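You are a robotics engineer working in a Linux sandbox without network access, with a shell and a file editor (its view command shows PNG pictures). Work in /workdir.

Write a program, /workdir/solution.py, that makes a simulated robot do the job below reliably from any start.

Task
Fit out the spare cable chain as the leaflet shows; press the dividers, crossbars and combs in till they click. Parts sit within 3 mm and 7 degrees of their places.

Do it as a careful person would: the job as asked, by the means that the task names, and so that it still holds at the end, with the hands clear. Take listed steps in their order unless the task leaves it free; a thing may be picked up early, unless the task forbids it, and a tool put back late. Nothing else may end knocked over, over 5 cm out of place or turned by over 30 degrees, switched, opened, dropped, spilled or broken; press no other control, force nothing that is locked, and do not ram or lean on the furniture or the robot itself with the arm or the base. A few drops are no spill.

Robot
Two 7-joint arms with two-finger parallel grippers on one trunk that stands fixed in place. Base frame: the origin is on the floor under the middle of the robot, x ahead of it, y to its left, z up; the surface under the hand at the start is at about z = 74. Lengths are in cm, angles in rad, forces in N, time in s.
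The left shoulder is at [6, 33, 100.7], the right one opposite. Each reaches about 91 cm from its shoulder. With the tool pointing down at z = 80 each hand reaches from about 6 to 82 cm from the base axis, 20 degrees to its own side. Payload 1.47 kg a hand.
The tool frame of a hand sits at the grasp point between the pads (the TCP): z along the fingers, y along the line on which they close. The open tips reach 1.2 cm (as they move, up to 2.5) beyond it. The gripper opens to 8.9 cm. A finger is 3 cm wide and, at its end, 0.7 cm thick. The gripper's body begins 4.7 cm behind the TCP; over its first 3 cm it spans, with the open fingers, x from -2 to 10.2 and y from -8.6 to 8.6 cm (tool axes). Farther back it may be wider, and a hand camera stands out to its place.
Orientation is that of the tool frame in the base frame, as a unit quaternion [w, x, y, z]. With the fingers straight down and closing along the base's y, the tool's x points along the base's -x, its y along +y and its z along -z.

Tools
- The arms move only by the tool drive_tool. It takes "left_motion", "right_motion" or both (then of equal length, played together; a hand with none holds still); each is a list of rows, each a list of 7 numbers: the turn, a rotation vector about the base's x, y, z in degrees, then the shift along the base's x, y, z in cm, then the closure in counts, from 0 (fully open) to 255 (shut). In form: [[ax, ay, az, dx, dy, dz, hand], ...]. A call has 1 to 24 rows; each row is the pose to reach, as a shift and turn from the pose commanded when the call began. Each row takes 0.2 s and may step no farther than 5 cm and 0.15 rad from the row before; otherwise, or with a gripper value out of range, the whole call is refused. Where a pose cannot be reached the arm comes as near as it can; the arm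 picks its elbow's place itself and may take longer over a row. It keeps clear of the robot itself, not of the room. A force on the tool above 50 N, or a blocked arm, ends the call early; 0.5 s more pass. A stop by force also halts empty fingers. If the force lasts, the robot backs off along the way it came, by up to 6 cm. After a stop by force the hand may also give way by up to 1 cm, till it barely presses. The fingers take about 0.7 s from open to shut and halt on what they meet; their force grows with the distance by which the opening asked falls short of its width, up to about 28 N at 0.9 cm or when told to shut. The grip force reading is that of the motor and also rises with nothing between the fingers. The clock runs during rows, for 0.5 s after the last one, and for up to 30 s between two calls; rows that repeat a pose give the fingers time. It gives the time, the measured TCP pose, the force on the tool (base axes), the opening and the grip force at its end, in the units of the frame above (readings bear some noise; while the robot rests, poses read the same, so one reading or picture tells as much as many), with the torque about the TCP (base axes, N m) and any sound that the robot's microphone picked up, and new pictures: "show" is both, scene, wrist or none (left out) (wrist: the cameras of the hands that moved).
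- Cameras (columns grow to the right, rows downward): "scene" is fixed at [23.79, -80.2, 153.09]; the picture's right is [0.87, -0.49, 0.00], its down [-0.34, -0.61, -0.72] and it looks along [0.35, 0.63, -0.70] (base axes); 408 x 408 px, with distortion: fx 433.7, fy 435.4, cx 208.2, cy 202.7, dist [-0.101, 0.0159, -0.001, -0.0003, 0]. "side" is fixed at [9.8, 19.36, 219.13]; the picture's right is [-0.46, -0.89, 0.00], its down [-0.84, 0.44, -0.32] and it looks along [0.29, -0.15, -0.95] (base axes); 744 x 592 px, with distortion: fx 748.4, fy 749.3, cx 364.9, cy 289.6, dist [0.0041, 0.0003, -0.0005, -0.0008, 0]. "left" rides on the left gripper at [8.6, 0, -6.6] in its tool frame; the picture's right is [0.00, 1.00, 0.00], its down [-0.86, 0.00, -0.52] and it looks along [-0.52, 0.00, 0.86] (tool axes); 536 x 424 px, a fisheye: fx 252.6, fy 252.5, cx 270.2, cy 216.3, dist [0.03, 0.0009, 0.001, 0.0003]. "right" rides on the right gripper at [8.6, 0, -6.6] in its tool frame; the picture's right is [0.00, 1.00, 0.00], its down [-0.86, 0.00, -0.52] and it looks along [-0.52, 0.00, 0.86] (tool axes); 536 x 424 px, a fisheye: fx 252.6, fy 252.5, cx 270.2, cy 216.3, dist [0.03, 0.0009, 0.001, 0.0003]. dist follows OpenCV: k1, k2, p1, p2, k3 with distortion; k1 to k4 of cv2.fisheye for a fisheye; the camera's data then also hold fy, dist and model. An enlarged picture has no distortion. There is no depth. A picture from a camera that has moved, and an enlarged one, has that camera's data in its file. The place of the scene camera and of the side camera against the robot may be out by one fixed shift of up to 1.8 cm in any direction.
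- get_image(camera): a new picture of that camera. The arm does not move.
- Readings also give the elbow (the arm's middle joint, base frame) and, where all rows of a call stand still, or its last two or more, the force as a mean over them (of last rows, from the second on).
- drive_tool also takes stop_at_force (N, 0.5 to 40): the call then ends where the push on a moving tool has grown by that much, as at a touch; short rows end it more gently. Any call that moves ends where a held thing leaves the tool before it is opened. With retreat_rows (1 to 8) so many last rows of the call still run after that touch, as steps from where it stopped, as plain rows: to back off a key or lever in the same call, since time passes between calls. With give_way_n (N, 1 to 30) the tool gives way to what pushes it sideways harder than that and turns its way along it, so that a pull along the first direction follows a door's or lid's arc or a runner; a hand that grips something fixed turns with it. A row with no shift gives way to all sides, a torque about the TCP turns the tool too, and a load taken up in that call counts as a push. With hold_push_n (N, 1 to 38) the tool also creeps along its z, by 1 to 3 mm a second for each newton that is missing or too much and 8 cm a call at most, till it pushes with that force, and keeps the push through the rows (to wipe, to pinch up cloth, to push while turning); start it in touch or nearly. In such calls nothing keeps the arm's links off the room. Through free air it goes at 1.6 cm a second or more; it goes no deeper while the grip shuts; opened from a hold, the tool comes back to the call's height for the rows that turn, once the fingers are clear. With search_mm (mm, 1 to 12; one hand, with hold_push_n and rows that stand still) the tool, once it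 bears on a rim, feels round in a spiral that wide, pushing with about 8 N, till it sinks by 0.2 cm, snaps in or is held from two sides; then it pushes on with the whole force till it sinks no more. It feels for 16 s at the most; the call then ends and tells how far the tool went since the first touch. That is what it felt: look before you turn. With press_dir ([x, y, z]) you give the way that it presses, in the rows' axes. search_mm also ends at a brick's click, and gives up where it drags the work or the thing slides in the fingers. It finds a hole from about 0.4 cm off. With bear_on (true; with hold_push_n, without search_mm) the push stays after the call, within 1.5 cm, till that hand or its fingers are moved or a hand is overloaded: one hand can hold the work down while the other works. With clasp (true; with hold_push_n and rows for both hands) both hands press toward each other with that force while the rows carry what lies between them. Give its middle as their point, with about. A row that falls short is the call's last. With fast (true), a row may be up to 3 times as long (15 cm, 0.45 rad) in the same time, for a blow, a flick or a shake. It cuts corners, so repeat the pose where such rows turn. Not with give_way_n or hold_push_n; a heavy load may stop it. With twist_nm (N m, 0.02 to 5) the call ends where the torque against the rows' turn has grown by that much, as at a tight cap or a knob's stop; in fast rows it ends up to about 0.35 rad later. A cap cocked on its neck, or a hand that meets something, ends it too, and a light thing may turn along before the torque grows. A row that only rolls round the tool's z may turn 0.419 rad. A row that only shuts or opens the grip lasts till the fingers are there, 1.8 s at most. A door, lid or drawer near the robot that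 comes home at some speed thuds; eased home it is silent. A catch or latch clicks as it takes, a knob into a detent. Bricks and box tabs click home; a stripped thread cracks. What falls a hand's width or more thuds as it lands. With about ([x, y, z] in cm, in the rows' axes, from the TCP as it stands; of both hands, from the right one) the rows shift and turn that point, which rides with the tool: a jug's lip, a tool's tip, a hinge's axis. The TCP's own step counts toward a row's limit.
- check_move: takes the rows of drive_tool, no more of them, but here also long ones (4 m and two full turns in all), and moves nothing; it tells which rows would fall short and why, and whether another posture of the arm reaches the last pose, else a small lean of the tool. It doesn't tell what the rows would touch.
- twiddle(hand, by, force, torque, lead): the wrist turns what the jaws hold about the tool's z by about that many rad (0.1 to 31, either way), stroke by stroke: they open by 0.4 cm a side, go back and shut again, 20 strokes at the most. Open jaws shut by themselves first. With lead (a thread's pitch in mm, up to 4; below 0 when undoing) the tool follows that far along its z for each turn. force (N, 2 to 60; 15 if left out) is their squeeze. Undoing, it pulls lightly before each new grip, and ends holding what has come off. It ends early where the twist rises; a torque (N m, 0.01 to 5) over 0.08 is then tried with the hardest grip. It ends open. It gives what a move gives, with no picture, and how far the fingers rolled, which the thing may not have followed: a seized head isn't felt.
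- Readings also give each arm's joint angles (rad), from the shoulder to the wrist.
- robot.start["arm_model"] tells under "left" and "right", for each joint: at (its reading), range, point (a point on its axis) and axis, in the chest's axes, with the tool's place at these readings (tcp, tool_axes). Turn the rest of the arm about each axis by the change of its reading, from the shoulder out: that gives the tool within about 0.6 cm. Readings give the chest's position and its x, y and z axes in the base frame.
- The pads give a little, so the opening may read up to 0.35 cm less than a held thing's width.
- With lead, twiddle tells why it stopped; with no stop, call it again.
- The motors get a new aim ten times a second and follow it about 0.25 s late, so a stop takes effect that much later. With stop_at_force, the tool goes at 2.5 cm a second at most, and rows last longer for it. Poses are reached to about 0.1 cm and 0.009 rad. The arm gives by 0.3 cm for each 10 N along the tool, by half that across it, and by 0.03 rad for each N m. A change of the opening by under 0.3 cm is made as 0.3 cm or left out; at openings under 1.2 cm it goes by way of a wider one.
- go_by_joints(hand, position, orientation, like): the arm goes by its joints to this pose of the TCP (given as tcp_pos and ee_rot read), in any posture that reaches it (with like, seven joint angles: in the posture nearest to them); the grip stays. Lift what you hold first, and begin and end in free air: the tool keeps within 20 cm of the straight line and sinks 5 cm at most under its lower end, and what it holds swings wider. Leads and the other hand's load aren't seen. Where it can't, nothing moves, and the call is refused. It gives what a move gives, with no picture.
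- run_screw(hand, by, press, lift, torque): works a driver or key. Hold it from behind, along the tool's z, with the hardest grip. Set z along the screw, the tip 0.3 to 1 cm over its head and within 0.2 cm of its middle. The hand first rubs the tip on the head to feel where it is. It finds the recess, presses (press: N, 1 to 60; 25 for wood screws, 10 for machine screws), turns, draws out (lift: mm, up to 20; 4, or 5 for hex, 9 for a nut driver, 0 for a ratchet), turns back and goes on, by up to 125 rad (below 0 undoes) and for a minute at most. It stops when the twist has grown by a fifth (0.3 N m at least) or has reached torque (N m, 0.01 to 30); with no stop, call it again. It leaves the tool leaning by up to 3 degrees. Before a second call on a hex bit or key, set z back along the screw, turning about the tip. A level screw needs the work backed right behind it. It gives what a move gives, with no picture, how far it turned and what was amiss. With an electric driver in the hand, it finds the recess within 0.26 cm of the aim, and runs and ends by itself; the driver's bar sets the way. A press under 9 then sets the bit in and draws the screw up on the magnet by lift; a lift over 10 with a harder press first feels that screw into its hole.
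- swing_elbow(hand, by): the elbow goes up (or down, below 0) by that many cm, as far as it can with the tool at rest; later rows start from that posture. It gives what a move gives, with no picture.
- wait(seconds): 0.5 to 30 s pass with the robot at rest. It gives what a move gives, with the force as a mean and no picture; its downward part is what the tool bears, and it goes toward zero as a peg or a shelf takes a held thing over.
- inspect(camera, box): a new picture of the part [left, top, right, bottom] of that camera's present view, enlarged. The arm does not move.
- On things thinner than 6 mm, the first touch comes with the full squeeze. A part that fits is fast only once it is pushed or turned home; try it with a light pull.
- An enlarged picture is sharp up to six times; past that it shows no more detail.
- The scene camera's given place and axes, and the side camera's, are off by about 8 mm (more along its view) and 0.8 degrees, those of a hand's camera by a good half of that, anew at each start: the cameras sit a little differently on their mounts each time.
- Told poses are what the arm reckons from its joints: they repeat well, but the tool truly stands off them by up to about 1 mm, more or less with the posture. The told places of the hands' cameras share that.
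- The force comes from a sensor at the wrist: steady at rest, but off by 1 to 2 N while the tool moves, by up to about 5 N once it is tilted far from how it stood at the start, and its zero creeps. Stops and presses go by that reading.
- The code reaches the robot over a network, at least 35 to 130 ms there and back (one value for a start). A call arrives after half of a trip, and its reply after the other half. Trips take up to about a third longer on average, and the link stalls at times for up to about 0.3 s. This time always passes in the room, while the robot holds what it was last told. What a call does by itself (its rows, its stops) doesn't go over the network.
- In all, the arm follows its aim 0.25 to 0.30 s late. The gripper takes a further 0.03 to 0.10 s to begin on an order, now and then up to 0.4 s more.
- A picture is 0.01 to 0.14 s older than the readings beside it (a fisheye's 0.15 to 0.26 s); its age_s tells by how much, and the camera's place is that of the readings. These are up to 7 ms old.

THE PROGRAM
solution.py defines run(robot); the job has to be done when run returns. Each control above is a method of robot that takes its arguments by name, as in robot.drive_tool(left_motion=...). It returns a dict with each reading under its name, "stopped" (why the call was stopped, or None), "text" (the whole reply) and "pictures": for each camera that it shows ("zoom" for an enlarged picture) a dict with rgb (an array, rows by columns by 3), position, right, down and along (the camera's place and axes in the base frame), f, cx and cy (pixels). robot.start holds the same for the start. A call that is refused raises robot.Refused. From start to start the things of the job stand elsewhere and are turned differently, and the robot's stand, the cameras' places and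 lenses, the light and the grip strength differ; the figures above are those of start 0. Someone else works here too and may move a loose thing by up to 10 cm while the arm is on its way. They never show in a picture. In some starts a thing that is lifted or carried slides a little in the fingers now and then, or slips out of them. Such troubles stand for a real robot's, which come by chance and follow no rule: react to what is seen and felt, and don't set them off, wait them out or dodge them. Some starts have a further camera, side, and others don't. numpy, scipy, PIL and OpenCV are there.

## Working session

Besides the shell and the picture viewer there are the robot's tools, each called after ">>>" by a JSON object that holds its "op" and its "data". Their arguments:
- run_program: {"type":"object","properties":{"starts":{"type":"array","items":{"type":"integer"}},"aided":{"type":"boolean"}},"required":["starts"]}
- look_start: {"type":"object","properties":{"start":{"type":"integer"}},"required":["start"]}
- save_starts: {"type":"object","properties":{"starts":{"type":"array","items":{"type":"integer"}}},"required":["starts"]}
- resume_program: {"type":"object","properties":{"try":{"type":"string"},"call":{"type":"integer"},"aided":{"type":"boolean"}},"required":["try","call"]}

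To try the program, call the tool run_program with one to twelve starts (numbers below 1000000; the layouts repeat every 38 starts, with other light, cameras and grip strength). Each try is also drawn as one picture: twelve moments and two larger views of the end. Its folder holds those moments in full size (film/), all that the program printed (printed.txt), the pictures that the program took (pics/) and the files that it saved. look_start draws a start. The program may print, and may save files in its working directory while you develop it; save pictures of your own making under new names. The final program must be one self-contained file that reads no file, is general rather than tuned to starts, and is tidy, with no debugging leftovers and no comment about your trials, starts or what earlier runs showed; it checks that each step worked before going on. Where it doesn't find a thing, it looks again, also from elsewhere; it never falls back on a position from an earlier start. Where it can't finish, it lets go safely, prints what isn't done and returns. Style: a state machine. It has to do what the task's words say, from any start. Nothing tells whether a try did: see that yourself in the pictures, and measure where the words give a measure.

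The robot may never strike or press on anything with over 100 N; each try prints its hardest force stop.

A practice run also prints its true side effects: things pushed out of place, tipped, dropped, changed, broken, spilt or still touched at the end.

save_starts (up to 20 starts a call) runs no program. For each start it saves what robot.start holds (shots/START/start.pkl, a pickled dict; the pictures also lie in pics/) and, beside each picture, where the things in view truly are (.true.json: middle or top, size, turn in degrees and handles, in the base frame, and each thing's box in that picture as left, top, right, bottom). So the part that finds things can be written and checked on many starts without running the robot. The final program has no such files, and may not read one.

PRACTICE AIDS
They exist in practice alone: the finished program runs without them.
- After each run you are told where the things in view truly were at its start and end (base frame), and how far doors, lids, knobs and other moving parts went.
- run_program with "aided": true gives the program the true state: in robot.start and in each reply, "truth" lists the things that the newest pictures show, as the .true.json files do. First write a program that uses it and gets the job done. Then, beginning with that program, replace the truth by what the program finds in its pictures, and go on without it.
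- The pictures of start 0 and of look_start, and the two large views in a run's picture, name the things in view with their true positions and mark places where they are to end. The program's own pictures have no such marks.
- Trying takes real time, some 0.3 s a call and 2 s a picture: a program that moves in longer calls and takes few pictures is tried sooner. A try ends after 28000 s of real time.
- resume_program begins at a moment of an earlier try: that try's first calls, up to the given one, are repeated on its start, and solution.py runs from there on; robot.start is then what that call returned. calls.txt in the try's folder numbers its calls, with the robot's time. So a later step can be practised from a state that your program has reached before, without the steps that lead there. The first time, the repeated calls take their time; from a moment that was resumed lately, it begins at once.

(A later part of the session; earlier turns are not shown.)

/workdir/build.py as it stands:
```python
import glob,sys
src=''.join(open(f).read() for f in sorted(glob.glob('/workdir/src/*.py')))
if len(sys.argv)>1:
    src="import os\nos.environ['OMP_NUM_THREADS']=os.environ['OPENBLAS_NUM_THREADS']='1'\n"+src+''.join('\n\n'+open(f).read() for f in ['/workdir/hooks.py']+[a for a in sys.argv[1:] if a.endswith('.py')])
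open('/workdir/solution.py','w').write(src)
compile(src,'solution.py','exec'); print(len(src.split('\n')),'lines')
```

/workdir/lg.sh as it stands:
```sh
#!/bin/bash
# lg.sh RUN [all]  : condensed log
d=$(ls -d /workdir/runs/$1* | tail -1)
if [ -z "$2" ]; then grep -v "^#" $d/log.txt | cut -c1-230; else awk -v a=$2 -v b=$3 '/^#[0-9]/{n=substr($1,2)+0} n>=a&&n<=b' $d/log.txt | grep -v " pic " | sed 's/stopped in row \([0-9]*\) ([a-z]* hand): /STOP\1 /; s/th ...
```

```bash
cd /workdir && cat src/e_world.py hooks.py
```

```text
# ---------------------------------------------------------------------------
# What stands and lies on the table
# ---------------------------------------------------------------------------
TABLE = 74.0
AREA = np.array([[24.0, -66.0], [102.0, 68.0]])     # corners of the table's top
PLANAR = [0.002, 0.002, 0.2, 1.5, 1.5, 0.05]        # play of a thing that stands on it
PATCH_CELL = 0.25


class Kind:
    """A sort of thing. rests: the ways in which it lies on a flat top."""

    def __init__(self, name, shape, colour, count, rests=()):
        self.name, self.shape, self.colour, self.count, self.rests = name, shape, colour, count, rests


DIVIDERS = Kind("divider", DIVIDER, "grey", 4, [turn(X, 97), turn(Y, 90)])
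SHELVES = Kind("shelf", SHELF, "yellow", 2, [np.eye(4)])
CROSSBARS = Kind("crossbar", CROSSBAR, "blue", 5, [np.eye(4), turn(Y, 180), turn(Y, 90)])
COMBS = Kind("comb", COMB, "orange", 2, [turn(Y, 90)])
PARTS = (SHELVES, COMBS, CROSSBARS, DIVIDERS)
FIXTURES = (Kind("leaflet", LEAFLET, None, 1), Kind("divider holder", DIVIDER_HOLDER, "wood", 1),
            Kind("comb holder", COMB_HOLDER, "wood", 1))


class Thing:
    def __init__(self, kind, T):
        self.kind, self.shape, self.T = kind, kind.shape, T
        self.seat = None        # once it is fitted
        self.shaken = False     # whether it may have come loose since
        self.setbacks = 0
        self.misses = []        # the tool poses with which it could not be picked up

    @property
    def place(self):
        return self.T[:3, 3]


class Relief:
    """A height map of some bodies on the table."""
    CELL = 0.15

    def __init__(self, bodies, floor=TABLE):
        self.heights = np.full(np.ceil((AREA[1] - AREA[0]) / self.CELL).astype(int)[::-1], floor, np.float32)
        self.grown = {0: self.heights}
        for shape, T in bodies:
            for corners, faces in zip(shape.solids, shape.faces):
                tops = faces @ inverse(T)
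                tops = tops[tops[:, 2] > 0.1]
                tops = -tops / tops[:, 2:3]
                corners = apply(T, corners)
                slopes = np.c_[tops[:, :2] * self.CELL, tops[:, :2] @ AREA[0] + tops[:, 3]]
                paint(self.heights, (corners[:, :2] - AREA[0]) / self.CELL,
                      np.vstack([slopes, [0, 0, corners[:, 2].max()]]))

    def clearance(self, points, margin=0.0):
        """How high the points lie over whatever is within margin of them sideways."""
        cells = round(margin / self.CELL)
        if cells not in self.grown:
            disc = cv2.getStructuringElement(cv2.MORPH_ELLIPSE, (2 * cells + 1,) * 2)
            self.grown[cells] = cv2.dilate(self.heights, disc)
        rows, columns = self.heights.shape
        u, v = (np.clip((points[..., k] - (AREA[0, k] - self.CELL / 2)) / self.CELL, 0, n - 1).astype(np.int32)
                for k, n in ((0, columns), (1, rows)))
        return points[..., 2] - self.grown[cells].take(v * columns + u)

    def settled(self, shape, poses):
        """The poses, raised or lowered till the shape rests on the relief."""
        poses = poses.copy()
        poses[:, 2, 3] -= self.clearance(apply(poses, shape.skin(shape.radius / 3))).min(1)
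        return poses


def patches(views, colour, height, least):
    """The patches of a colour in the plane at that height, as arrays of points, the largest first."""
    xs, ys = (np.arange(a, b, PATCH_CELL) for a, b in AREA.T)
    grid = np.stack(np.broadcast_arrays(xs[:, None], ys, height), -1)
    tinted, seen = np.zeros((2, *grid.shape[:2]))
    for view in views:
        reach = view.on_plane(box((0, view.size[0]), (0, view.size[1]), 0)[:, :2], height)[:, :2]
        low, high = (np.maximum((bound - AREA[0]) / PATCH_CELL, 0).astype(int) for bound in (reach.min(0), reach.max(0)))
        part = np.s_[low[0]:high[0], low[1]:high[1]]
        if grid[part].size:
            shown = view.shows(grid[part])
            tinted[part] += shown * sample(view.tint(colour), view.project(grid[part]))
            seen[part] += shown
    mask = cv2.morphologyEx((tinted > 0.4 * seen + 0.01).astype(np.uint8), cv2.MORPH_OPEN, np.ones((2, 2), np.uint8))
    count, labels = cv2.connectedComponents(cv2.dilate(mask, np.ones((3, 3), np.uint8)))
    labels *= mask
    sizes = np.bincount(labels.ravel(), minlength=count) * PATCH_CELL ** 2
    return [grid[labels == k] for k in 1 + np.argsort(-sizes[1:]) if sizes[k] >= least]


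def rectangle(points, sides):
    """The pose of the rectangle (sides along its x and y) that covers most of the points, and their area."""
    best = (0, None)
    size = np.round(np.array(sides) / PATCH_CELL).astype(int)
    for T in turn(Z, np.arange(-90, 90, 2.0)):
        flat = (points @ T[:3, :3])[:, :2]
        low = flat.min(0)
        bins = [np.arange(a, b + 2 * PATCH_CELL, PATCH_CELL) for a, b in zip(low, flat.max(0))]
        counts = np.histogram2d(*flat.T, bins)[0].astype(np.float32)
        covered = cv2.boxFilter(counts, -1, tuple(map(int, size[::-1])), normalize=False, borderType=cv2.BORDER_CONSTANT)
        if covered.max() > best[0]:
            middle = np.argwhere(covered >= 0.998 * covered.max()).mean(0)
            best = covered.max(), T @ shift(low + (middle + 0.25) * PATCH_CELL, 0)
    return best[1], best[0] * PATCH_CELL ** 2


class World:
    def __init__(self):
        self.chain = self.anchor = None     # the chain's pose: as the latest close view shows it, and as surveyed
        self.things = []

    def of(self, kind):
        return [thing for thing in self.things if thing.kind is kind]

    def loose(self):
        return [thing for thing in self.things if thing.kind in PARTS and thing.seat is None]

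    def missing(self):
        return self.chain is None or any(len(self.of(kind)) < kind.count for kind in PARTS + FIXTURES)

    def strays(self):
        """The loose parts that lie in or on the chain."""
        return [thing for thing in self.loose() if
                (np.abs(apply(inverse(self.chain) @ thing.T, thing.shape.skin(1.0))[:, :2]) < [5.2, 20.5]).all(1).any()]

    def burdens(self, thing):
        """The loose parts that lie on top of this one."""
        own = Relief([(thing.shape, thing.T)], TABLE - 9)
        return [other for other in self.loose() if other is not thing and other.place[2] > thing.place[2]
                and (own.clearance(apply(other.T, other.shape.skin(0.4))) < 8).mean() > 0.04]

    def crowding(self, thing):
        """How high, on average, the things round a part stand over the table."""
        points = apply(thing.T, thing.shape.skin(1.0))
        return (points[:, 2] - self.relief(thing).clearance(points, 2.4)).mean() - TABLE

    def bodies(self, skip=None, near=None, within=0.0):
        found = [(thing.shape, thing.T) for thing in self.things if thing is not skip]
        if self.chain is not None:
            found += [(CHAIN_FLOOR, self.chain), (CHAIN_WALLS, self.chain)]
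        return [(shape, T) for shape, T in found
                if near is None or np.linalg.norm(T[:3, 3] - near) < shape.radius + within]

    def relief(self, skip=None):
        return Relief(self.bodies(skip))

    def best_views(self, views, shape, T, scale, count, skip=None, slack=1.5):
        """Cuts of the views that show most of the shape at T."""
        points = apply(T, shape.skin(shape.radius / 3))
        blockers = self.bodies(skip, T[:3, 3], shape.radius + 12)
        rated = []
        for view in sorted(views, key=lambda v: -v.holds(v.project(points)).mean())[:count + 3]:
            cut = view.cut(T[:3, 3], shape.radius + slack, scale, blockers)
            if cut:
                share = cut.shows(points, 0.5).mean()
                rated.append((share, share * view.scale(T[:3, 3]) ** 0.5 * unit(view.eye - T[:3, 3])[2], cut))
        return [cut for share, _, cut in sorted(rated, key=lambda r: -r[1]) if share > 0.2][:count]

    def update(self, views):
        """Check what is known against views of (part of) the table, and look for what is missing."""
        if self.chain is None and not self.find_chain(views):
            return
        self.things = [thing for thing in self.things if thing.seat is not None or self.confirm(thing, views)]
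        for kind in FIXTURES:
            if not self.of(kind):
                self.find_fixture(kind, views)
        for least in (0.7, 0.5):
            for kind in PARTS:
                while len(self.of(kind)) < kind.count and self.find_parts(kind, views, least):
                    pass

    def confirm(self, thing, views):
        """Whether the thing may still be where it was."""
        shape = thing.shape
        cuts = self.best_views(views, shape, thing.T, 14, 2, thing)
        points = apply(thing.T, shape.skin(shape.radius / 3))
        if not cuts or cuts[0].shows(points, 0.5).mean() < 0.6:
            return True
        spread = [0.1] * 3 + [0.3] * 3 if thing.kind.rests else PLANAR
        fit = fit_edges(shape, thing.T, cuts, (0.4, 0.25, 0.15, 0.1), belief(thing.T, spread), 0.1)
        if fit.score > 0.5 and apart(shape, fit.T, thing.T) > 0.4:
            thing.T = fit.T
        return fit.score > 0.5

    def verify(self, thing, T, view, spread):
        """The fit of a thing in one close view, within about the spread (base axes) of T; None if
        the view shows too little of it."""
        cut = view.cut(T[:3, 3], thing.shape.radius + 1.5, 40, self.bodies(thing, T[:3, 3], 15))
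        if not cut or cut.shows(apply(T, thing.shape.skin(thing.shape.radius / 5)), 0.5).mean() < 0.3:
            return None
        T = best_shift(thing.shape, T, [cut], spread, 0.06)
        return fit_edges(thing.shape, T, [cut], (0.15, 0.12, 0.08, 0.06, 0.05), belief(T, [0.03] * 3 + list(spread)))

    def relocate(self, thing, views):
        """Refine a loose part's pose, and what stands near it, on close views. Tells whether it is there."""
        shape, kind = thing.shape, thing.kind
        if (np.abs(apply(inverse(self.chain), thing.place)[:2]) < [11, 25]).all():
            self.refit_chain(views, thing.place, None)
        ground = Ground(self, thing)
        guesses = [thing.T]
        fresh = self.fit_patch(kind, apply(thing.T, shape.skin(0.5)), views, ground, thing)
        guesses += [fresh.T] if fresh else []
        fits = []
        for guess in guesses:
            cuts = self.best_views(views, shape, guess, 30, 2, thing)
            if cuts:
                fits.append(ground.fit(kind, guess, cuts, [cut.tint(kind.colour) for cut in cuts]))
        fit = max(fits, key=lambda f: f.score, default=None)
        if fit is None or fit.score < 0.5:
            return False
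        thing.T = fit.T
        thing.score = fit.score
        return True

    def refit_chain(self, views, place, skip):
        """Refine the chain's pose on what close views show of it round a place."""
        blockers = [body for body in self.bodies(skip, place, 20) if body[0] is not CHAIN_FLOOR]
        cuts = list(filter(None, (view.cut(place, 10, 30, blockers) for view in views)))
        start = best_shift(CHAIN_FLOOR, self.anchor, cuts, [0.25, 0.25, 0.08], 0.07)
        fit = fit_edges(CHAIN_FLOOR, start, cuts, (0.12, 0.1, 0.08, 0.06, 0.05),
                        belief(self.anchor, [0.002, 0.002, 0.004, 0.2, 0.2, 0.05]), 0.03 * (len(cuts) > 1))
        good = fit.score > 0.35 and fit.count > 60
        if good:
            self.chain = fit.T
            for thing in self.things:
                if thing.seat is not None:
                    thing.T = self.chain @ thing.seat
        return good

    def find_chain(self, views):
        for patch in patches([view.reduced(0.4) for view in views], "black", TABLE + 2.5, 150):
            guess, area = rectangle(patch, (11.6, 40.7))
            if area > 0.6 * len(patch) * PATCH_CELL ** 2:
                guess = shift(0, 0, TABLE) @ guess
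                cuts = self.best_views(views, CHAIN_FLOOR, guess, 12, 6)
                fits = []
                for start in guess @ pose(pos=[[-1, 0, 0], [0, 0, 0], [1, 0, 0]]):
                    walled = [cut.reduced(1, [(CHAIN_WALLS, start)]) for cut in cuts]
                    fits.append(fit_edges(CHAIN_FLOOR, start, walled, (1.2, 0.8, 0.5, 0.3, 0.15, 0.1),
                                          belief(start, PLANAR), 0.05))
                fit = max(fits, key=lambda f: f.score)
                if fit.score > 0.35:
                    self.chain = self.anchor = pose(fit.T[:3, :3], [*fit.T[:2, 3], TABLE])
                    return True
        return False

    def find_fixture(self, kind, views):
        shape, guesses = kind.shape, []
        if kind.colour:
            sides = np.ptp(shape.corners, axis=0)[:2]
            small = [view.reduced(0.4, self.bodies()) for view in views]
            for patch in patches(small, kind.colour, TABLE + 1.3, 0.5 * sides.prod()):
                T, area = rectangle(patch, sides)
                if area > 0.55 * sides.prod():
                    guesses += list(shift(0, 0, TABLE) @ T @ shape.alike)
        else:
            spots = [[x, y, TABLE] for x in np.arange(80, 102, 1.5) for y in np.arange(-30, 35, 2.0)]
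            grid = (pose(pos=spots)[:, None] @ turn(Z, np.arange(-21, 22, 3.0))).reshape(-1, 4, 4)
            cuts = self.best_views(views, shape, shift(np.mean(spots, 0)), 3, 6, slack=15)
            guesses = search(shape, grid, cuts, PLANAR, None, 60, 3, 4.0) if cuts else []
        fits = [fit_edges(shape, T, self.best_views(views, shape, T, 10, 4), (0.8, 0.5, 0.3, 0.15, 0.1),
                          belief(T, PLANAR), 0.3) for T in guesses]
        fit = max(fits, key=lambda f: f.score, default=None)
        if fit and fit.score > (0.3 if kind.colour else 0.45):
            self.things.append(Thing(kind, fit.T))
            self.things[-1].score = fit.score

    def find_parts(self, kind, views, least):
        """Fit the part to the patches of its colour that nothing known explains, and keep the fits
        that score at least that much. Tells whether there were any."""
        height = TABLE + (2.2 if kind is SHELVES else 1.2)
        small = [view.reduced(0.5, [body for body in self.bodies() if body[0] is LEAFLET]) for view in views]
        taken = Relief([(thing.shape, thing.T) for thing in self.of(kind)], TABLE - 1)
        smallest = 0.1 * kind.shape.radius ** 2
        rest = [patch[taken.clearance(patch, 0.9) > height - TABLE + 0.5]
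                for patch in patches(small, kind.colour, height, smallest)[:kind.count + 8]]
        ground, known = Ground(self), len(self.things)
        fits = [self.fit_patch(kind, patch, views, ground) for patch in rest if len(patch) * PATCH_CELL ** 2 > smallest]
        for fit in sorted(filter(None, fits), key=lambda f: -f.score):
            free = all(apart(kind.shape, fit.T, other.T) > 1.5 for other in self.of(kind))
            if DEBUG: print("   cand", kind.name, fit.T[:3, 3].round(1), "%.2f" % fit.score, fit.terms)
            if fit.score > least and free and len(self.of(kind)) < kind.count:
                self.things.append(Thing(kind, fit.T))
                self.things[-1].score = fit.score
        return len(self.things) > known

    def fit_patch(self, kind, patch, views, ground, skip=None):
        """The likeliest pose of a part on a patch: lying flat if that fits well, else leaning."""
        shape, middle = kind.shape, patch.mean(0)
        doubt = 0.15 + 0.5 * max(0.0, shape.radius - np.linalg.norm(patch - middle, axis=1).max())
        cuts = self.best_views(views, shape, shift(middle), 14, 3, skip, np.ptp(patch, axis=0).max() / 4 + doubt)
        if not cuts:
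            return None
        tints = [cut.tint(kind.colour) for cut in cuts]
        rounds = [(np.repeat(turn(Z, np.arange(0, 360, 6.0)) @ rest, 30, 0), ground.fixed, 60) for rest in kind.rests]
        rounds.append((pose(Rotation.random(8000, RANDOM).as_matrix()), ground.whole, 200))
        best = None
        for turns, relief, keep in rounds:
            spots = middle + (patch[RANDOM.choice(len(patch), len(turns))] - middle) * RANDOM.random((len(turns), 1))
            guesses = relief.settled(shape, pose(pos=RANDOM.normal(spots, doubt)) @ turns)
            for guess in search(shape, guesses, cuts[:2], [0.3] * 3 + [0.5] * 3, tints[:2], keep, 3, 1.5):
                fit = ground.fit(kind, guess, cuts, tints)
                best = fit if best is None or fit.score > best.score else best
            if best.score > 0.8:
                break
        return best


class Ground:
    """What a loose part may rest on: the fixtures, or these and the other parts."""

    def __init__(self, world, skip=None):
        loose = [thing.shape for thing in world.things if thing.kind in PARTS]
        self.fixed = Relief([body for body in world.bodies() if body[0] not in loose])
        self.whole = world.relief(skip)

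    def unrest(self, shape, T):
        """By how much (cm) the shape at T sinks into the fixtures, or lacks support round its centre of mass."""
        points = apply(T, shape.skin(shape.radius / 8))
        ways = turn(Z, np.arange(0, 360, 30.0))[:, :3, 0]
        beyond = (points - apply(T, shape.middle)) @ ways.T > -0.1
        lacking = np.where(beyond, self.whole.clearance(points, 0.15)[:, None], 9).min(0).max()
        return max(lacking - 0.15, -np.percentile(self.fixed.clearance(points), 4) - 0.15, 0)

    def fit(self, kind, guess, cuts, tints):
        """Refine a loose part's pose, both free and laid flat, and rate how well it fits and rests."""
        shape = kind.shape
        reaches = np.geomspace(0.35, 1.8 / max(cut.scale(guess[:3, 3]) for cut in cuts), 5)
        points = apply(guess, shape.skin(shape.radius / 3))
        level_ground = np.ptp(points[:, 2] - self.whole.clearance(points, 0.3)) < 0.1
        priors = [(belief(guess, [0.15] * 3 + [0.3] * 3), 0.15 if level_ground else 0.03)]
        for rank, rest in enumerate(kind.rests):
            ups = (rest @ shape.alike)[:, 2, :3] @ guess[:3, :3].T
            up = ups[ups[:, 2].argmax()]
            if angle(up, Z) < 35:
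                level = turn(np.cross(up, Z), angle(up, Z))[:3, :3]
                flat = self.fixed.settled(shape, pose(level @ guess[:3, :3], guess[:3, 3])[None])[0]
                priors.append((belief(flat, [0.005, 0.005, 0.2, 0.5, 0.5, 0.05]), 0.05 * (rank > 0)))
        fits = []
        for prior, odds in priors:
            fit = fit_edges(shape, prior[0], cuts, reaches, prior, 0.05)
            colour = np.mean([colour_merit(shape, fit.T, cut, tint) for cut, tint in zip(cuts, tints)])
            fit.terms = np.round([fit.score, colour, self.unrest(shape, fit.T), odds], 2)
            fit.score = 0.7 * fit.score + 0.3 * colour - 0.25 * min(self.unrest(shape, fit.T), 1) - odds
            fits.append(fit)
        return max(fits, key=lambda f: f.score)


DEBUG = False
import pickle,time,sys,traceback,io,builtins
np.set_printoptions(precision=2,suppress=True,linewidth=220)
cv2.setNumThreads(1)
LIVE=not globals().get('OFFLINE')
LOG=open('log.txt','w') if LIVE else sys.stdout
TAPE=open('tape.pkl','wb') if LIVE else None
def log(*a): builtins.print(*a,file=LOG,flush=True)
def print(*a): log('!!',*a); LIVE and builtins.print(*a)
_call=Link.call; NCALL=[0]; NPIC=[0]; TRUTH={}
def packr(r):
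    r=dict(r); r['pictures']={k:{**p,'rgb':cv2.imencode('.png',p['rgb'],[cv2.IMWRITE_PNG_COMPRESSION,1])[1]} for k,p in (r.get('pictures') or {}).items()}; return r
def call(self,tool,**a):
    try: r=_call(self,tool,**a)
    except Setback as e:
        log('#-',tool,'REFUSED',e)
        if LIVE: pickle.dump((NCALL[0],tool,str(e)),TAPE); TAPE.flush()
        raise
    NCALL[0]+=1
    if LIVE: pickle.dump((NCALL[0],tool,packr(r)),TAPE); TAPE.flush()
    h=a.get('hand') or a.get('camera') or ('left' if 'left_motion' in a else 'right' if 'right_motion' in a else None)
    extra=[t for t in r['text'].split('\n') if t and not t.startswith(('left','right','chest','time_s','truth','stopped'))]
    R=self.readings
    if tool=='inspect': NPIC[0]+=1; log('#%d'%NCALL[0],'pic',h,a['box'])
    elif h: log('#%d'%NCALL[0],'%.0f'%R['time_s'],tool[:5],h[0],len(a.get(h+'_motion',[])),{k:v for k,v in a.items() if k not in('hand','position','orientation','like','left_motion','right_motion')} or '',R[h+'_tcp_pos'],'F',R[h+'_force'],'w',R[h+'_width'],R[h+'_grip_force'],(r['stopped'] or '')[:200],*extra)
    elif extra: log('#%d'%NCALL[0],tool,*extra)
    return r
Link.call=call
NAMES={'divider':'chain divider','shelf':'chain shelf','crossbar':'chain crossbar','comb':'tie comb','leaflet':'cable chain leaflet'}
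def truth_of(kind,p):
    c=[(np.linalg.norm(np.array(u['centre'])-p),i,u) for i,u in enumerate(JOB[0].link.readings.get('truth') or []) if u['name']==NAMES.get(kind.name,kind.name)] if JOB else []
    if not c: return ''
    u=min(c)[2]; return 'truth-d %s tilt %s'%(np.array(u['centre'])-p,u.get('tilt'))
JOB=[]
def pp(T): return '%s r%s'%(T[:3,3],np.degrees(untwist(T)[:3]).round(1))
def dd(A,B): return 'd%s r%s'%((B-A)[:3,3],np.degrees(untwist(B@inverse(A))[:3]).round(1))
def wrap(cls,name,after):
    f=getattr(cls,name)
    def g(*a,**k):
        t0=time.process_time(); two=bool(after.__kwdefaults__); pre=after(None,*a) if two else None
        r=f(*a,**k); m=after(r,*a,pre=pre) if two else after(r,*a)
        log('   ',name,m,'(%.1fs)'%(time.process_time()-t0)); return r
    g.__name__=name; setattr(cls,name,g)
LASTFIT=[None]; _fe=fit_edges; FITS=[]
def fit_edges(shapes,T,views,*a):
    r=_fe(shapes,T,views,*a); LASTFIT[0]=r; r.views=views; r.shapes=shapes; return r
def keep(name,r):
    if not LIVE and r is not None: FITS.append((NCALL[0],name,r))
def _see(r,self,view,hold,c): keep('see',r); return '%.2f n%d %s hold %s'%(r.score,r.count,dd(hold,r.T),r.T[:3,3])+' '+(truth_of(JOB[0].thing.kind,(JOB[0].arm.T@r.T)[:3,3]) if JOB else '')
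wrap(Pinch,'see',_see)
def _ver(r,self,thing,T,*a): keep('verify',r); return r and '%.2f n%d %s %s'%(r.score,r.count,dd(T,r.T),truth_of(thing.kind,r.T[:3,3]))
wrap(World,'verify',_ver)
def _rel(r,self,thing,*a,pre=None):
    if pre is None: return [thing.T.copy()]
    return '%s %.2f %s at %s tilt %.0f %s'%(r,getattr(thing,'score',0),dd(pre[0],thing.T),thing.place,angle(thing.T[:3,2],Z),truth_of(thing.kind,thing.place))
wrap(World,'relocate',_rel)
def _rc(r,self,views,place,*a,pre=None):
    if pre is None: return [self.chain.copy()]
    keep('chain',LASTFIT[0]); return '%s %.2f n%d moved %s now %s'%(r,LASTFIT[0].score,LASTFIT[0].count,apply(self.chain@inverse(pre[0]),place)-place,pp(self.chain))
wrap(World,'refit_chain',_rc)
wrap(World,'update',lambda r,self,v:(None if self.chain is None else pp(self.chain),len(self.things),' | '.join('%s %s %.2f'%(t.kind.name[:5],t.place.round(1),getattr(t,'score',0)) for t in self.things if t.seat is None) if len(v)>4 else ''))
wrap(Planner,'pick',lambda p,self:p and '%s %s pinch%d cost %.1f gap %.1f tilt %.0f bite %.2f'%(p.arm.hand,p.sequel,PINCHES[self.kind].index(p.pinch),p.cost,p.opening-p.pinch.width,angle((self.thing.T@p.grasp)[:3,2],-Z),p.pinch.rate(p.grasp[None])[0][0]))
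wrap(Planner,'nudge',lambda d,self:d and ('cost %.1f'%d[0],d[1].hand,(d[3]-d[2])[:2,3].round(1),'tilt %.0f'%angle(d[2][:3,2],-Z),'moves',(d[5]-self.thing.T)[:2,3].round(1),'turn %.0f'%gap(d[5],self.thing.T)[1]))
def _consts():
    C={k:v for k,v in globals().items() if isinstance(v,(Shape,Kind)) or k=='MOUNT'}
    C.update({f'{k.name}{i}':p for k,ps in PINCHES.items() for i,p in enumerate(ps)}); C.update({k.name:k for k in FIXTURES})
    C.update({k:v for k,v in globals().items() if isinstance(v,type) and v.__module__==Job.__module__})
    return C
class _P(pickle.Pickler):
    def persistent_id(s,o): return 'ROBOT' if o is s.robot else s.ids.get(id(o))
    def reducer_override(s,o):
        if isinstance(o,View): return View,(o.rgb,o.f,o.centre,o.T,[],o.white)
        return NotImplemented
class _U(pickle.Unpickler):
    def persistent_load(s,k): return s.robot if k=='ROBOT' else s.C[k]
def save_state(job):
    os.makedirs('st',exist_ok=True); d=dict(job.__dict__); d['state']=job.state.__name__; pics=job.link.readings.pop('pictures',None)
    with open('st/%04d_%s.pkl'%(NCALL[0],d['state']),'wb') as f:
        p=_P(f); p.robot=job.link.robot; p.ids={id(v):k for k,v in _consts().items()}; p.dump((d,NCALL[0],RANDOM.bit_generator.state))
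def load_state(path,robot):
    u=_U(open(path,'rb')); u.robot=robot; u.C=_consts(); d,NCALL[0],RANDOM.bit_generator.state=u.load()
    job=Job.__new__(Job); job.__dict__.update(d); job.state=getattr(job,d['state']); JOB[:]=[job]; return job
def _state(name):
    f=getattr(Job,name)
    def g(self):
        if LIVE: save_state(self)
        log('==',name,self.thing.kind.name if self.thing else '','call',NCALL[0],'cpu %.0f'%time.process_time(),'setbacks',self.setbacks)
        if STOP and STOP(self,name) or (LIVE and NCALL[0]>CAP): log('STOPPED'); return None
        return f(self)
    g.__name__=name; setattr(Job,name,g)
STOP=None; CAP=1700; RESUME=None
def hook_states():
    for n in 'calibrate survey choose locate decide pick nudge revisit put_down measure hand_over lay carry align insert press let_go push check recover review finish clear'.split():
        if hasattr(Job,n): _state(n)
def run(robot):
    hook_states()
    job=load_state(RESUME,robot) if RESUME else Job(robot); JOB[:]=[job]
    try: job.run()
    except Exception: log(traceback.format_exc()); raise
    finally: log('END cpu %.0f calls %d pics %d clicks %d'%(time.process_time(),NCALL[0],NPIC[0],job.link.clicks))
```

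```bash
cd /workdir && sed -i 's|d=$(ls -d /workdir/runs/$1\* \| tail -1)|d=/workdir/runs/$1; [ -d $d ] \|\| d=$(ls -d /workdir/runs/$1* \| tail -1)|' lg.sh && ./lg.sh 021_start10 676 688; ./lg.sh 021_start10 944 949; ./lg.sh 021_start2 | grep -B6 -A10 '^!!' | cut -c1-190; grep -c '^== nudge' runs/021_start{2,10}/log.txt;  ./lg.sh 021_start10 | grep -E '^==|pick|nudge' | sed -n '/choose.*call 8[0-9][0-9]/,$p' | cut -c1-150
```

```text
    refit_chain True 0.79 n654 moved [-0.11 -0.08 -0.01] now [56.47 -0.1  73.98] r[-0.1  0.   0. ] (0.1s)
    relocate True 0.87 d[ 0.05 -0.04 -0.07] r[-4.8 -1.  -0.1] at [53.6  22.88 74.59] tilt 5 truth-d [0.   0.12 0.11] tilt 0 (0.3s)
== decide crossbar call 676 cpu 45 setbacks 0
    pick left set pinch0 cost 3.0 gap 0.5 tilt 5 bite 0.63 (0.5s)
== pick crossbar call 676 cpu 45 setbacks 0
#677 848 go_by l 0  [53.46, 23.84, 89.03] F [-0.3, 0.4, 0.3] w 2.89 0.0 
#678 849 drive l 2  [53.43, 23.85, 88.99] F [0.0, 0.3, 0.3] w 2.89 0.1 
#679 850 drive l 1  [53.43, 23.83, 86.05] F [-0.3, -0.1, -0.1] w 2.89 0.1 
    verify 0.90 n190 d[ 0.02 -0.   -0.  ] r[0.1 0.2 0. ] truth-d [-0.01  0.13  0.11] tilt 0 (0.0s)
#682 852 drive l 2  [53.52, 23.32, 80.01] F [-0.3, 0.4, 0.1] w 2.89 0.0 
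#683 855 drive l 11 {sf: 5} [53.56, 23.03, 77.0] F [-0.1, 0.1, 0.2] w 2.89 0.0 
#684 856 drive l 2  [53.57, 23.05, 77.02] F [-0.2, 0.2, 0.3] w 2.24 28.0 
#685 858 drive l 8 {sf: 12} [53.63, 23.1, 81.07] F [0.1, -0.1, 0.1] w 0.0 22.6 STOP8 the held thing left the tool
!! pick: the crossbar is caught or has slipped
== recover crossbar call 685 cpu 45 setbacks 1
#686 860 drive l 4  [53.53, 23.34, 84.1] F [0.1, 0.0, -0.1] w 0.0 22.9 
#687 861 drive l 2  [53.53, 23.38, 89.03] F [-0.1, 0.4, 0.2] w 0.0 22.5 
== choose  call 687 cpu 45 setbacks 1
== survey  call 687 cpu 45 setbacks 1
#688 863 go_by l 0  [46.96, 29.01, 104.76] F [-0.3, 0.0, 0.0] w 0.0 22.9 
    refit_chain True 0.70 n427 moved [-0.08 -0.    0.  ] now [56.5   0.01 74.01] r[-0.  0.  0.] (0.1s)
    relocate True 0.82 d[-0.19  0.13 -0.13] r[-1.  -2.9 10. ] at [65.37 12.71 74.7 ] tilt 94 truth-d [ 0.03 -0.01  0.  ] tilt 94 (0.4s)
== decide comb call 944 cpu 64 setbacks 2.0
    pick None (0.0s)
    nudge ('cost 4.6', 'left', array([ 0., -2.]), 'tilt 0', 'moves', array([-0.1, -1. ]), 'turn 10') (1.1s)
== nudge comb call 944 cpu 65 setbacks 2.0
#945 1178 go_by l 0  [67.3, 19.16, 88.95] F [-0.5, 0.2, -0.2] w 0.0 22.4 
#946 1179 drive l 2  [67.31, 19.15, 88.99] F [-0.5, 0.1, -0.1] w 0.0 22.5 
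#947 1180 drive l 1  [67.39, 19.17, 85.86] F [-0.4, 0.1, 1.2] w 0.0 22.3 
#948 1181 drive l 1  [67.18, 19.24, 85.18] F [-0.2, 0.1, 0.0] w 0.0 23.1 
!! nudge: the left arm fell 0.4 cm and 0 degrees short
== recover comb call 948 cpu 65 setbacks 3.0
#949 1182 drive l 4  [67.18, 19.24, 88.21] F [-0.4, 0.3, -0.1] w 0.0 22.9 
== locate comb call 949 cpu 65 setbacks 3.0
    relocate True 0.78 d[ 0.1  -0.12  0.08] r[-0.8  1.1  0.6] at [58.31  1.59 75.55] tilt 70 truth-d [-0.01 -0.09  0.05] tilt 70 (0.7s)
== decide divider call 107 cpu 17 setbacks 0.5
    pick right lay pinch3 cost 16.4 gap 0.5 tilt 20 bite 0.24 (0.6s)
    nudge ('cost 48.4', 'left', array([-1. , -1.7]), 'tilt 0', 'moves', array([ 0., -1.]), 'turn 9') (1.1s)
== pick divider call 107 cpu 19 setbacks 0.5
    verify 0.88 n265 d[-0.19 -0.01 -0.05] r[0.4 0.6 0.4] truth-d [ 0.17 -0.09  0.1 ] tilt 70 (0.0s)
!! pick: the fingers met something on their way to the divider
== recover divider call 116 cpu 19 setbacks 1.5
== locate divider call 118 cpu 19 setbacks 1.5
    refit_chain True 0.71 n666 moved [-0.04  0.   -0.  ] now [61.45 15.08 73.99] r[-0.  -0.   0.1] (0.1s)
    relocate True 0.77 d[-0.03 -0.    0.  ] r[  37.9 -165.1  -60.5] at [58.28  1.59 75.56] tilt 70 truth-d [ 0.02 -0.09  0.04] tilt 70 (0.6s)
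== decide divider call 127 cpu 20 setbacks 1.5
    pick left lay pinch3 cost 16.0 gap 0.8 tilt 20 bite 0.24 (0.2s)
    nudge ('cost 48.0', 'right', array([-0.9, -0.5]), 'tilt 0', 'moves', array([-0.2, -0. ]), 'turn 7') (1.0s)
== pick divider call 127 cpu 21 setbacks 1.5
    verify 0.86 n126 d[0.13 0.04 0.01] r[ 0.4 -0.3 -0.1] truth-d [-0.11 -0.13  0.04] tilt 70 (0.0s)
== measure divider call 137 cpu 22 setbacks 1.5
runs/021_start2/log.txt:2
runs/021_start10/log.txt:6
== choose comb call 859 cpu 56 setbacks 0
== locate comb call 859 cpu 56 setbacks 0
== decide comb call 867 cpu 57 setbacks 0
    pick None (0.0s)
    nudge ('cost 48.0', 'left', array([0., 1.]), 'tilt 0', 'moves', array([-0.1,  0.4]), 'turn 1') (1.1s)
== nudge comb call 867 cpu 58 setbacks 0
== locate comb call 877 cpu 58 setbacks 0.5
== decide comb call 885 cpu 58 setbacks 0.5
    pick None (0.0s)
    nudge ('cost 47.9', 'left', array([0., 1.]), 'tilt 0', 'moves', array([-0.1,  0.4]), 'turn 1') (1.1s)
== nudge comb call 885 cpu 60 setbacks 0.5
== locate comb call 895 cpu 60 setbacks 1.0
== decide comb call 903 cpu 60 setbacks 1.0
    pick None (0.0s)
    nudge ('cost 47.8', 'left', array([-0.5, -0.9]), 'tilt 0', 'moves', array([-0.2, -0.4]), 'turn 3') (1.0s)
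== nudge comb call 903 cpu 61 setbacks 1.0
== locate comb call 915 cpu 61 setbacks 1.5
== decide comb call 923 cpu 62 setbacks 1.5
    pick None (0.0s)
    nudge ('cost 7.9', 'right', array([0., 6.]), 'tilt 0', 'moves', array([0.6, 5.2]), 'turn 18') (1.1s)
== nudge comb call 923 cpu 63 setbacks 1.5
== locate comb call 935 cpu 63 setbacks 2.0
== decide comb call 944 cpu 64 setbacks 2.0
    pick None (0.0s)
    nudge ('cost 4.6', 'left', array([ 0., -2.]), 'tilt 0', 'moves', array([-0.1, -1. ]), 'turn 10') (1.1s)
== nudge comb call 944 cpu 65 setbacks 2.0
!! nudge: the left arm fell 0.4 cm and 0 degrees short
== recover comb call 948 cpu 65 setbacks 3.0
== locate comb call 949 cpu 65 setbacks 3.0
== decide comb call 956 cpu 66 setbacks 3.0
    pick None (0.0s)
    nudge ('cost 5.3', 'left', array([0., 8.]), 'tilt 22', 'moves', array([0.1, 7.2]), 'turn 7') (1.1s)
== nudge comb call 956 cpu 67 setbacks 3.0
== locate comb call 966 cpu 67 setbacks 3.5
== decide comb call 974 cpu 68 setbacks 3.5
    pick left pass pinch1 cost 4.3 gap 1.3 tilt 4 bite 0.63 (0.9s)
== pick comb call 974 cpu 69 setbacks 3.5
== measure comb call 984 cpu 69 setbacks 3.5
== hand_over comb call 986 cpu 69 setbacks 3.5
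== measure comb call 1001 cpu 69 setbacks 3.5
== carry comb call 1003 cpu 70 setbacks 3.5
== align comb call 1005 cpu 70 setbacks 3.5
== insert comb call 1012 cpu 70 setbacks 3.5
== press comb call 1014 cpu 70 setbacks 3.5
== let_go comb call 1020 cpu 70 setbacks 3.5
== check comb call 1023 cpu 70 setbacks 3.5
== choose comb call 1027 cpu 70 setbacks 0
== finish  call 1027 cpu 70 setbacks 0
```

```bash
cd /workdir && python build.py dev
```

```text
2395 lines
```

>>> {"op": "run_program", "data": {"starts": [19,24,0,4,7,12], "aided": true}}

```text
start 19: the program ran to its end; ended at 1219 s after 1022 calls; force stops 0; side effects: none; picture: runs/022_start19/film.png
truly, at the start (base frame, cm): chain shelf middle [73.4, -38.6, 76.1], turned -83.0 degrees; chain shelf middle [74.1, -45.1, 76.1], turned -83.0 degrees; chain divider middle [53.6, -29.4, 75.6], turned 144.0 degrees; chain divider middle [53.6, -16.9, 75.4], turned 167.0 degrees; chain divider middle [43.1, -13.5, 74.4], turned 57.0 degrees; chain divider middle [64.3, -51.6, 75.3], turned 117.0 degrees; chain crossbar middle [52.7, 24.9, 74.7], turned 23.0 degrees; chain crossbar middle [59.3, 35.0, 74.7], turned 6.0 degrees; chain crossbar middle [36.3, 14.3, 74.7], turned 2.0 degrees; chain crossbar middle [62.2, 17.6, 74.7], turned -24.0 degrees; chain crossbar middle [75.9, 21.2, 74.7], turned -5.0 degrees; tie comb middle [75.3, 6.4, 74.6], turned -177.0 degrees; tie comb middle [58.3, -24.1, 75.8], turned -168.0 degrees; divider holder middle [67.0, -42.6, 74.9], turned -83.0 degrees
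truly, at the end (base frame, cm): chain shelf middle [56.6, -3.8, 77.4], turned -90.0 degrees; chain shelf middle [56.5, -16.2, 77.4], turned 90.0 degrees; chain divider middle [58.3, -16.2, 76.8], turned -90.0 degrees; chain divider middle [58.3, -3.8, 76.8], turned 90.0 degrees; chain divider middle [54.7, -3.8, 76.8], turned 90.0 degrees; chain divider middle [54.7, -16.2, 76.8], turned 90.0 degrees; chain crossbar middle [56.5, -10.0, 79.1], turned 90.0 degrees; chain crossbar middle [56.5, 2.4, 79.1], turned 90.0 degrees; chain crossbar middle [56.5, -22.4, 79.1], turned -90.0 degrees; chain crossbar middle [56.5, -16.2, 79.1], turned -90.0 degrees; chain crossbar middle [56.5, -3.8, 79.1], turned 90.0 degrees; tie comb middle [56.5, -28.7, 76.5], turned -90.0 degrees; tie comb middle [56.5, 8.7, 76.5], turned 90.0 degrees; divider holder middle [67.0, -42.6, 74.9], turned -83.0 degrees
pick: the divider is caught or has slipped
pick: the comb is caught or has slipped

start 24: the program ran to its end; ended at 1611 s after 1411 calls; force stops 0; side effects: none; picture: runs/022_start24/film.png
truly, at the start (base frame, cm): chain shelf middle [61.1, -24.4, 76.1], turned -102.0 degrees; chain shelf middle [59.7, -30.8, 76.1], turned -102.0 degrees; chain divider middle [60.6, -3.0, 75.6], turned -162.0 degrees; chain divider middle [48.2, -0.5, 74.4], turned -121.0 degrees; chain divider middle [58.2, -6.7, 75.3], turned 179.0 degrees; chain divider middle [70.3, -15.3, 74.4], turned -150.0 degrees; chain crossbar middle [85.7, 42.8, 74.7], turned 17.0 degrees; chain crossbar middle [34.6, 38.5, 74.7], turned -36.0 degrees; chain crossbar middle [48.7, 36.0, 74.7], turned -81.0 degrees; chain crossbar middle [73.2, 32.4, 74.7], turned 25.0 degrees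; chain crossbar middle [76.5, 47.4, 74.7], turned -2.0 degrees; tie comb middle [40.6, 12.8, 74.6], turned -140.0 degrees; tie comb middle [87.8, -25.7, 74.6], turned 154.0 degrees; divider holder middle [53.8, -26.2, 74.9], turned -102.0 degrees
truly, at the end (base frame, cm): chain shelf middle [61.1, -24.4, 76.1], turned -102.0 degrees; chain shelf middle [59.7, -30.8, 76.1], turned -102.0 degrees; chain divider middle [63.3, 3.8, 76.8], turned 90.0 degrees; chain divider middle [63.3, 16.2, 76.8], turned -90.0 degrees; chain divider middle [58.0, -6.2, 75.3], turned 175.0 degrees; chain divider middle [59.7, 16.2, 76.8], turned 90.0 degrees; chain crossbar middle [85.7, 42.8, 74.7], turned 17.0 degrees; chain crossbar middle [34.6, 38.5, 74.7], turned -36.0 degrees; chain crossbar middle [48.7, 36.0, 74.7], turned -81.0 degrees; chain crossbar middle [73.2, 32.4, 74.7], turned 25.0 degrees; chain crossbar middle [76.5, 47.4, 74.7], turned -2.0 degrees; tie comb middle [40.6, 12.8, 74.6], turned -140.0 degrees; tie comb middle [87.8, -25.7, 74.6], turned 154.0 degrees; divider holder middle [53.8, -26.2, 74.9], turned -102.0 degrees
locate: the divider is not where it was
locate: the divider is not where it was
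locate: the divider is not where it was
locate: the divider is not where it was
locate: the divider is not where it was
locate: the divider is not where it was
pick: the jaws shut to 1.6 cm on the divider, not to 4.4
Not done: 1 x divider
Not done: 2 x shelf
Not done: 5 x crossbar
Not done: 2 x comb

start 0: the program ran to its end; ended at 978 s after 722 calls; force stops 0; side effects: none; picture: runs/022_start0/film.png
truly, at the start (base frame, cm): chain shelf middle [73.6, -27.3, 76.1], turned -90.0 degrees; chain shelf middle [73.7, -33.9, 76.1], turned -90.0 degrees; chain divider middle [61.2, -19.3, 75.6], turned 101.0 degrees; chain divider middle [71.5, -49.0, 74.4], turned 37.0 degrees; chain divider middle [43.2, -42.5, 74.4], turned -123.0 degrees; chain divider middle [63.6, -3.2, 75.7], turned -112.0 degrees; chain crossbar middle [62.2, 34.1, 74.7], turned -1.0 degrees; chain crossbar middle [48.9, -1.3, 74.7], turned -27.0 degrees; chain crossbar middle [88.8, 26.5, 74.7], turned -128.0 degrees; chain crossbar middle [35.4, 15.5, 74.7], turned -162.0 degrees; chain crossbar middle [44.0, 35.5, 74.7], turned -7.0 degrees; tie comb middle [71.2, 34.7, 74.6], turned 68.0 degrees; tie comb middle [78.6, 21.8, 74.6], turned 139.0 degrees; divider holder middle [66.9, -30.6, 74.9], turned -90.0 degrees
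truly, at the end (base frame, cm): chain shelf middle [73.6, -27.3, 76.1], turned -90.0 degrees; chain shelf middle [73.7, -33.9, 76.1], turned -90.0 degrees; chain divider middle [37.9, 0.0, 74.4], turned 120.0 degrees; chain divider middle [71.5, -49.0, 74.4], turned 37.0 degrees; chain divider middle [43.2, -42.5, 74.4], turned -123.0 degrees; chain divider middle [63.2, -3.1, 74.8], turned -90.0 degrees; chain crossbar middle [62.2, 34.1, 74.7], turned -1.0 degrees; chain crossbar middle [48.9, -1.3, 74.7], turned -27.0 degrees; chain crossbar middle [88.8, 26.5, 74.7], turned -128.0 degrees; chain crossbar middle [35.4, 15.5, 74.7], turned -162.0 degrees; chain crossbar middle [44.0, 35.5, 74.7], turned -7.0 degrees; tie comb middle [71.2, 34.7, 74.6], turned 68.0 degrees; tie comb middle [78.6, 21.8, 74.6], turned 139.0 degrees; divider holder middle [66.9, -30.6, 74.9], turned -90.0 degrees
decide: no way to get at the divider
Not done: 4 x divider
Not done: 2 x shelf
Not done: 5 x crossbar
Not done: 2 x comb

start 4: the program ran to its end; ended at 1182 s after 1007 calls; force stops 0; side effects: none; picture: runs/022_start4/film.png
truly, at the start (base frame, cm): chain shelf middle [63.3, -23.4, 76.1], turned -92.0 degrees; chain shelf middle [63.1, -30.0, 76.1], turned -92.0 degrees; chain divider middle [67.2, -34.9, 75.1], turned -84.0 degrees; chain divider middle [56.2, -37.4, 74.4], turned -74.0 degrees; chain divider middle [72.8, -25.8, 74.4], turned 127.0 degrees; chain divider middle [62.9, -19.3, 75.5], turned -38.0 degrees; chain crossbar middle [37.6, 34.9, 74.7], turned 102.0 degrees; chain crossbar middle [39.1, 20.6, 74.7], turned -67.0 degrees; chain crossbar middle [87.4, 30.6, 74.7], turned -19.0 degrees; chain crossbar middle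 [69.9, 31.2, 74.7], turned -145.0 degrees; chain crossbar middle [69.6, 44.0, 74.7], turned 13.0 degrees; tie comb middle [54.1, 37.7, 74.6], turned 4.0 degrees; tie comb middle [42.8, 5.5, 74.6], turned -62.0 degrees; divider holder middle [56.4, -26.5, 74.9], turned -92.0 degrees
truly, at the end (base frame, cm): chain shelf middle [56.5, 11.2, 77.4], turned 90.0 degrees; chain shelf middle [56.6, -1.2, 77.4], turned 90.0 degrees; chain divider middle [54.7, 11.2, 76.8], turned -90.0 degrees; chain divider middle [58.3, -1.2, 76.8], turned -90.0 degrees; chain divider middle [58.3, 11.2, 76.8], turned -90.0 degrees; chain divider middle [54.7, -1.2, 76.8], turned -90.0 degrees; chain crossbar middle [56.5, -7.4, 79.1], turned 90.0 degrees; chain crossbar middle [56.5, 5.0, 79.1], turned -90.0 degrees; chain crossbar middle [88.7, 32.0, 74.7], turned -9.0 degrees; chain crossbar middle [56.5, 17.4, 79.1], turned -90.0 degrees; chain crossbar middle [56.5, 11.2, 79.1], turned 90.0 degrees; tie comb middle [54.1, 37.7, 74.6], turned 4.0 degrees; tie comb middle [42.8, 5.5, 74.6], turned -62.0 degrees; divider holder middle [56.4, -26.5, 74.9], turned -92.0 degrees
pick: the jaws shut to 2.6 cm on the divider, not to 4.4
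decide: no way to get at the crossbar
decide: no way to get at the crossbar
decide: no way to get at the crossbar
decide: no way to get at the crossbar
decide: no way to get at the crossbar
decide: no way to get at the crossbar
decide: no way to get at the crossbar
decide: no way to get at the crossbar
decide: no way to get at the crossbar
decide: no way to get at the crossbar
decide: no way to get at the crossbar
decide: no way to get at the crossbar
decide: no way to get at the crossbar
Not done: 1 x crossbar
Not done: 2 x comb

start 7: the program ran to its end; ended at 1040 s after 815 calls; force stops 0; side effects: none; picture: runs/022_start7/film.png
truly, at the start (base frame, cm): chain shelf middle [71.1, -13.2, 76.1], turned -88.0 degrees; chain shelf middle [71.3, -19.8, 76.1], turned -88.0 degrees; chain divider middle [53.1, -19.1, 75.4], turned 156.0 degrees; chain divider middle [76.7, -12.1, 75.0], turned 66.0 degrees; chain divider middle [32.8, -17.9, 74.4], turned -137.0 degrees; chain divider middle [69.3, -8.0, 75.0], turned 165.0 degrees; chain crossbar middle [37.3, 40.2, 74.7], turned 152.0 degrees; chain crossbar middle [42.9, 25.8, 74.7], turned -58.0 degrees; chain crossbar middle [78.6, 43.8, 74.7], turned -6.0 degrees; chain crossbar middle [61.1, 57.9, 74.7], turned -126.0 degrees; chain crossbar middle [71.5, 39.5, 74.7], turned -158.0 degrees; tie comb middle [47.9, 52.5, 74.6], turned 48.0 degrees; tie comb middle [40.4, 10.4, 74.6], turned -15.0 degrees; divider holder middle [64.4, -16.7, 74.9], turned -88.0 degrees; comb holder middle [71.0, 15.0, 74.8], turned -90.0 degrees
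truly, at the end (base frame, cm): chain shelf middle [56.5, 8.8, 77.4], turned -90.0 degrees; chain shelf middle [56.5, 21.2, 77.4], turned 90.0 degrees; chain divider middle [54.7, 21.2, 76.8], turned -90.0 degrees; chain divider middle [54.7, 8.8, 76.8], turned -90.0 degrees; chain divider middle [58.3, 21.2, 76.8], turned -90.0 degrees; chain divider middle [58.3, 8.8, 76.8], turned 90.0 degrees; chain crossbar middle [56.5, 2.6, 79.1], turned 90.0 degrees; chain crossbar middle [56.5, 21.2, 79.1], turned -90.0 degrees; chain crossbar middle [56.5, 8.8, 79.1], turned -90.0 degrees; chain crossbar middle [56.5, 15.0, 79.1], turned -90.0 degrees; chain crossbar middle [56.5, 27.4, 79.1], turned -90.0 degrees; tie comb middle [56.5, -3.7, 76.5], turned -90.0 degrees; tie comb middle [56.5, 33.7, 76.5], turned 90.0 degrees; divider holder middle [64.4, -16.7, 74.9], turned -88.0 degrees

start 12: the program ran to its end; ended at 1469 s after 1181 calls; force stops 0; side effects: none; picture: runs/022_start12/film.png
truly, at the start (base frame, cm): chain shelf middle [64.7, -25.9, 76.1], turned -88.0 degrees; chain shelf middle [64.9, -32.5, 76.1], turned -88.0 degrees; chain divider middle [53.1, -3.0, 74.6], turned 148.0 degrees; chain divider middle [52.7, -16.7, 74.6], turned -98.0 degrees; chain divider middle [62.0, -37.3, 75.0], turned 0.0 degrees; chain divider middle [61.8, -14.1, 75.6], turned 90.0 degrees; chain crossbar middle [47.0, 17.7, 74.7], turned 37.0 degrees; chain crossbar middle [55.6, 45.2, 74.7], turned -125.0 degrees; chain crossbar middle [74.7, 47.0, 74.7], turned -174.0 degrees; chain crossbar middle [86.2, 33.8, 74.7], turned 103.0 degrees; chain crossbar middle [61.0, 32.4, 74.7], turned -108.0 degrees; tie comb middle [73.8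, -21.7, 74.6], turned -160.0 degrees; tie comb middle [71.1, 18.5, 74.8], turned -13.0 degrees; divider holder middle [58.0, -29.4, 74.9], turned -88.0 degrees
truly, at the end (base frame, cm): chain shelf middle [61.4, 11.2, 77.4], turned 91.0 degrees; chain shelf middle [61.5, -1.2, 77.4], turned -91.0 degrees; chain divider middle [59.7, -1.2, 76.8], turned 90.0 degrees; chain divider middle [63.3, -1.2, 76.8], turned 90.0 degrees; chain divider middle [59.7, 11.2, 76.8], turned -90.0 degrees; chain divider middle [63.3, 11.2, 76.8], turned -90.0 degrees; chain crossbar middle [61.5, -7.4, 79.1], turned -90.0 degrees; chain crossbar middle [61.5, 5.0, 79.1], turned -90.0 degrees; chain crossbar middle [61.5, 17.4, 79.1], turned 90.0 degrees; chain crossbar middle [61.5, -1.2, 79.1], turned 90.0 degrees; chain crossbar middle [61.5, 11.2, 79.1], turned -90.0 degrees; tie comb middle [61.5, 23.7, 76.5], turned -90.0 degrees; tie comb middle [61.5, -13.7, 76.5], turned -91.0 degrees; divider holder middle [58.0, -29.4, 74.9], turned -88.0 degrees
push: the divider does not click
insert: the divider does not go in
insert: the divider does not go in
insert: the divider does not go in
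insert: the divider does not go in
insert: the divider does not go in
insert: the divider does not go in
hand_over: the right arm finds no free way
lay: no place to lay the shelf down
```

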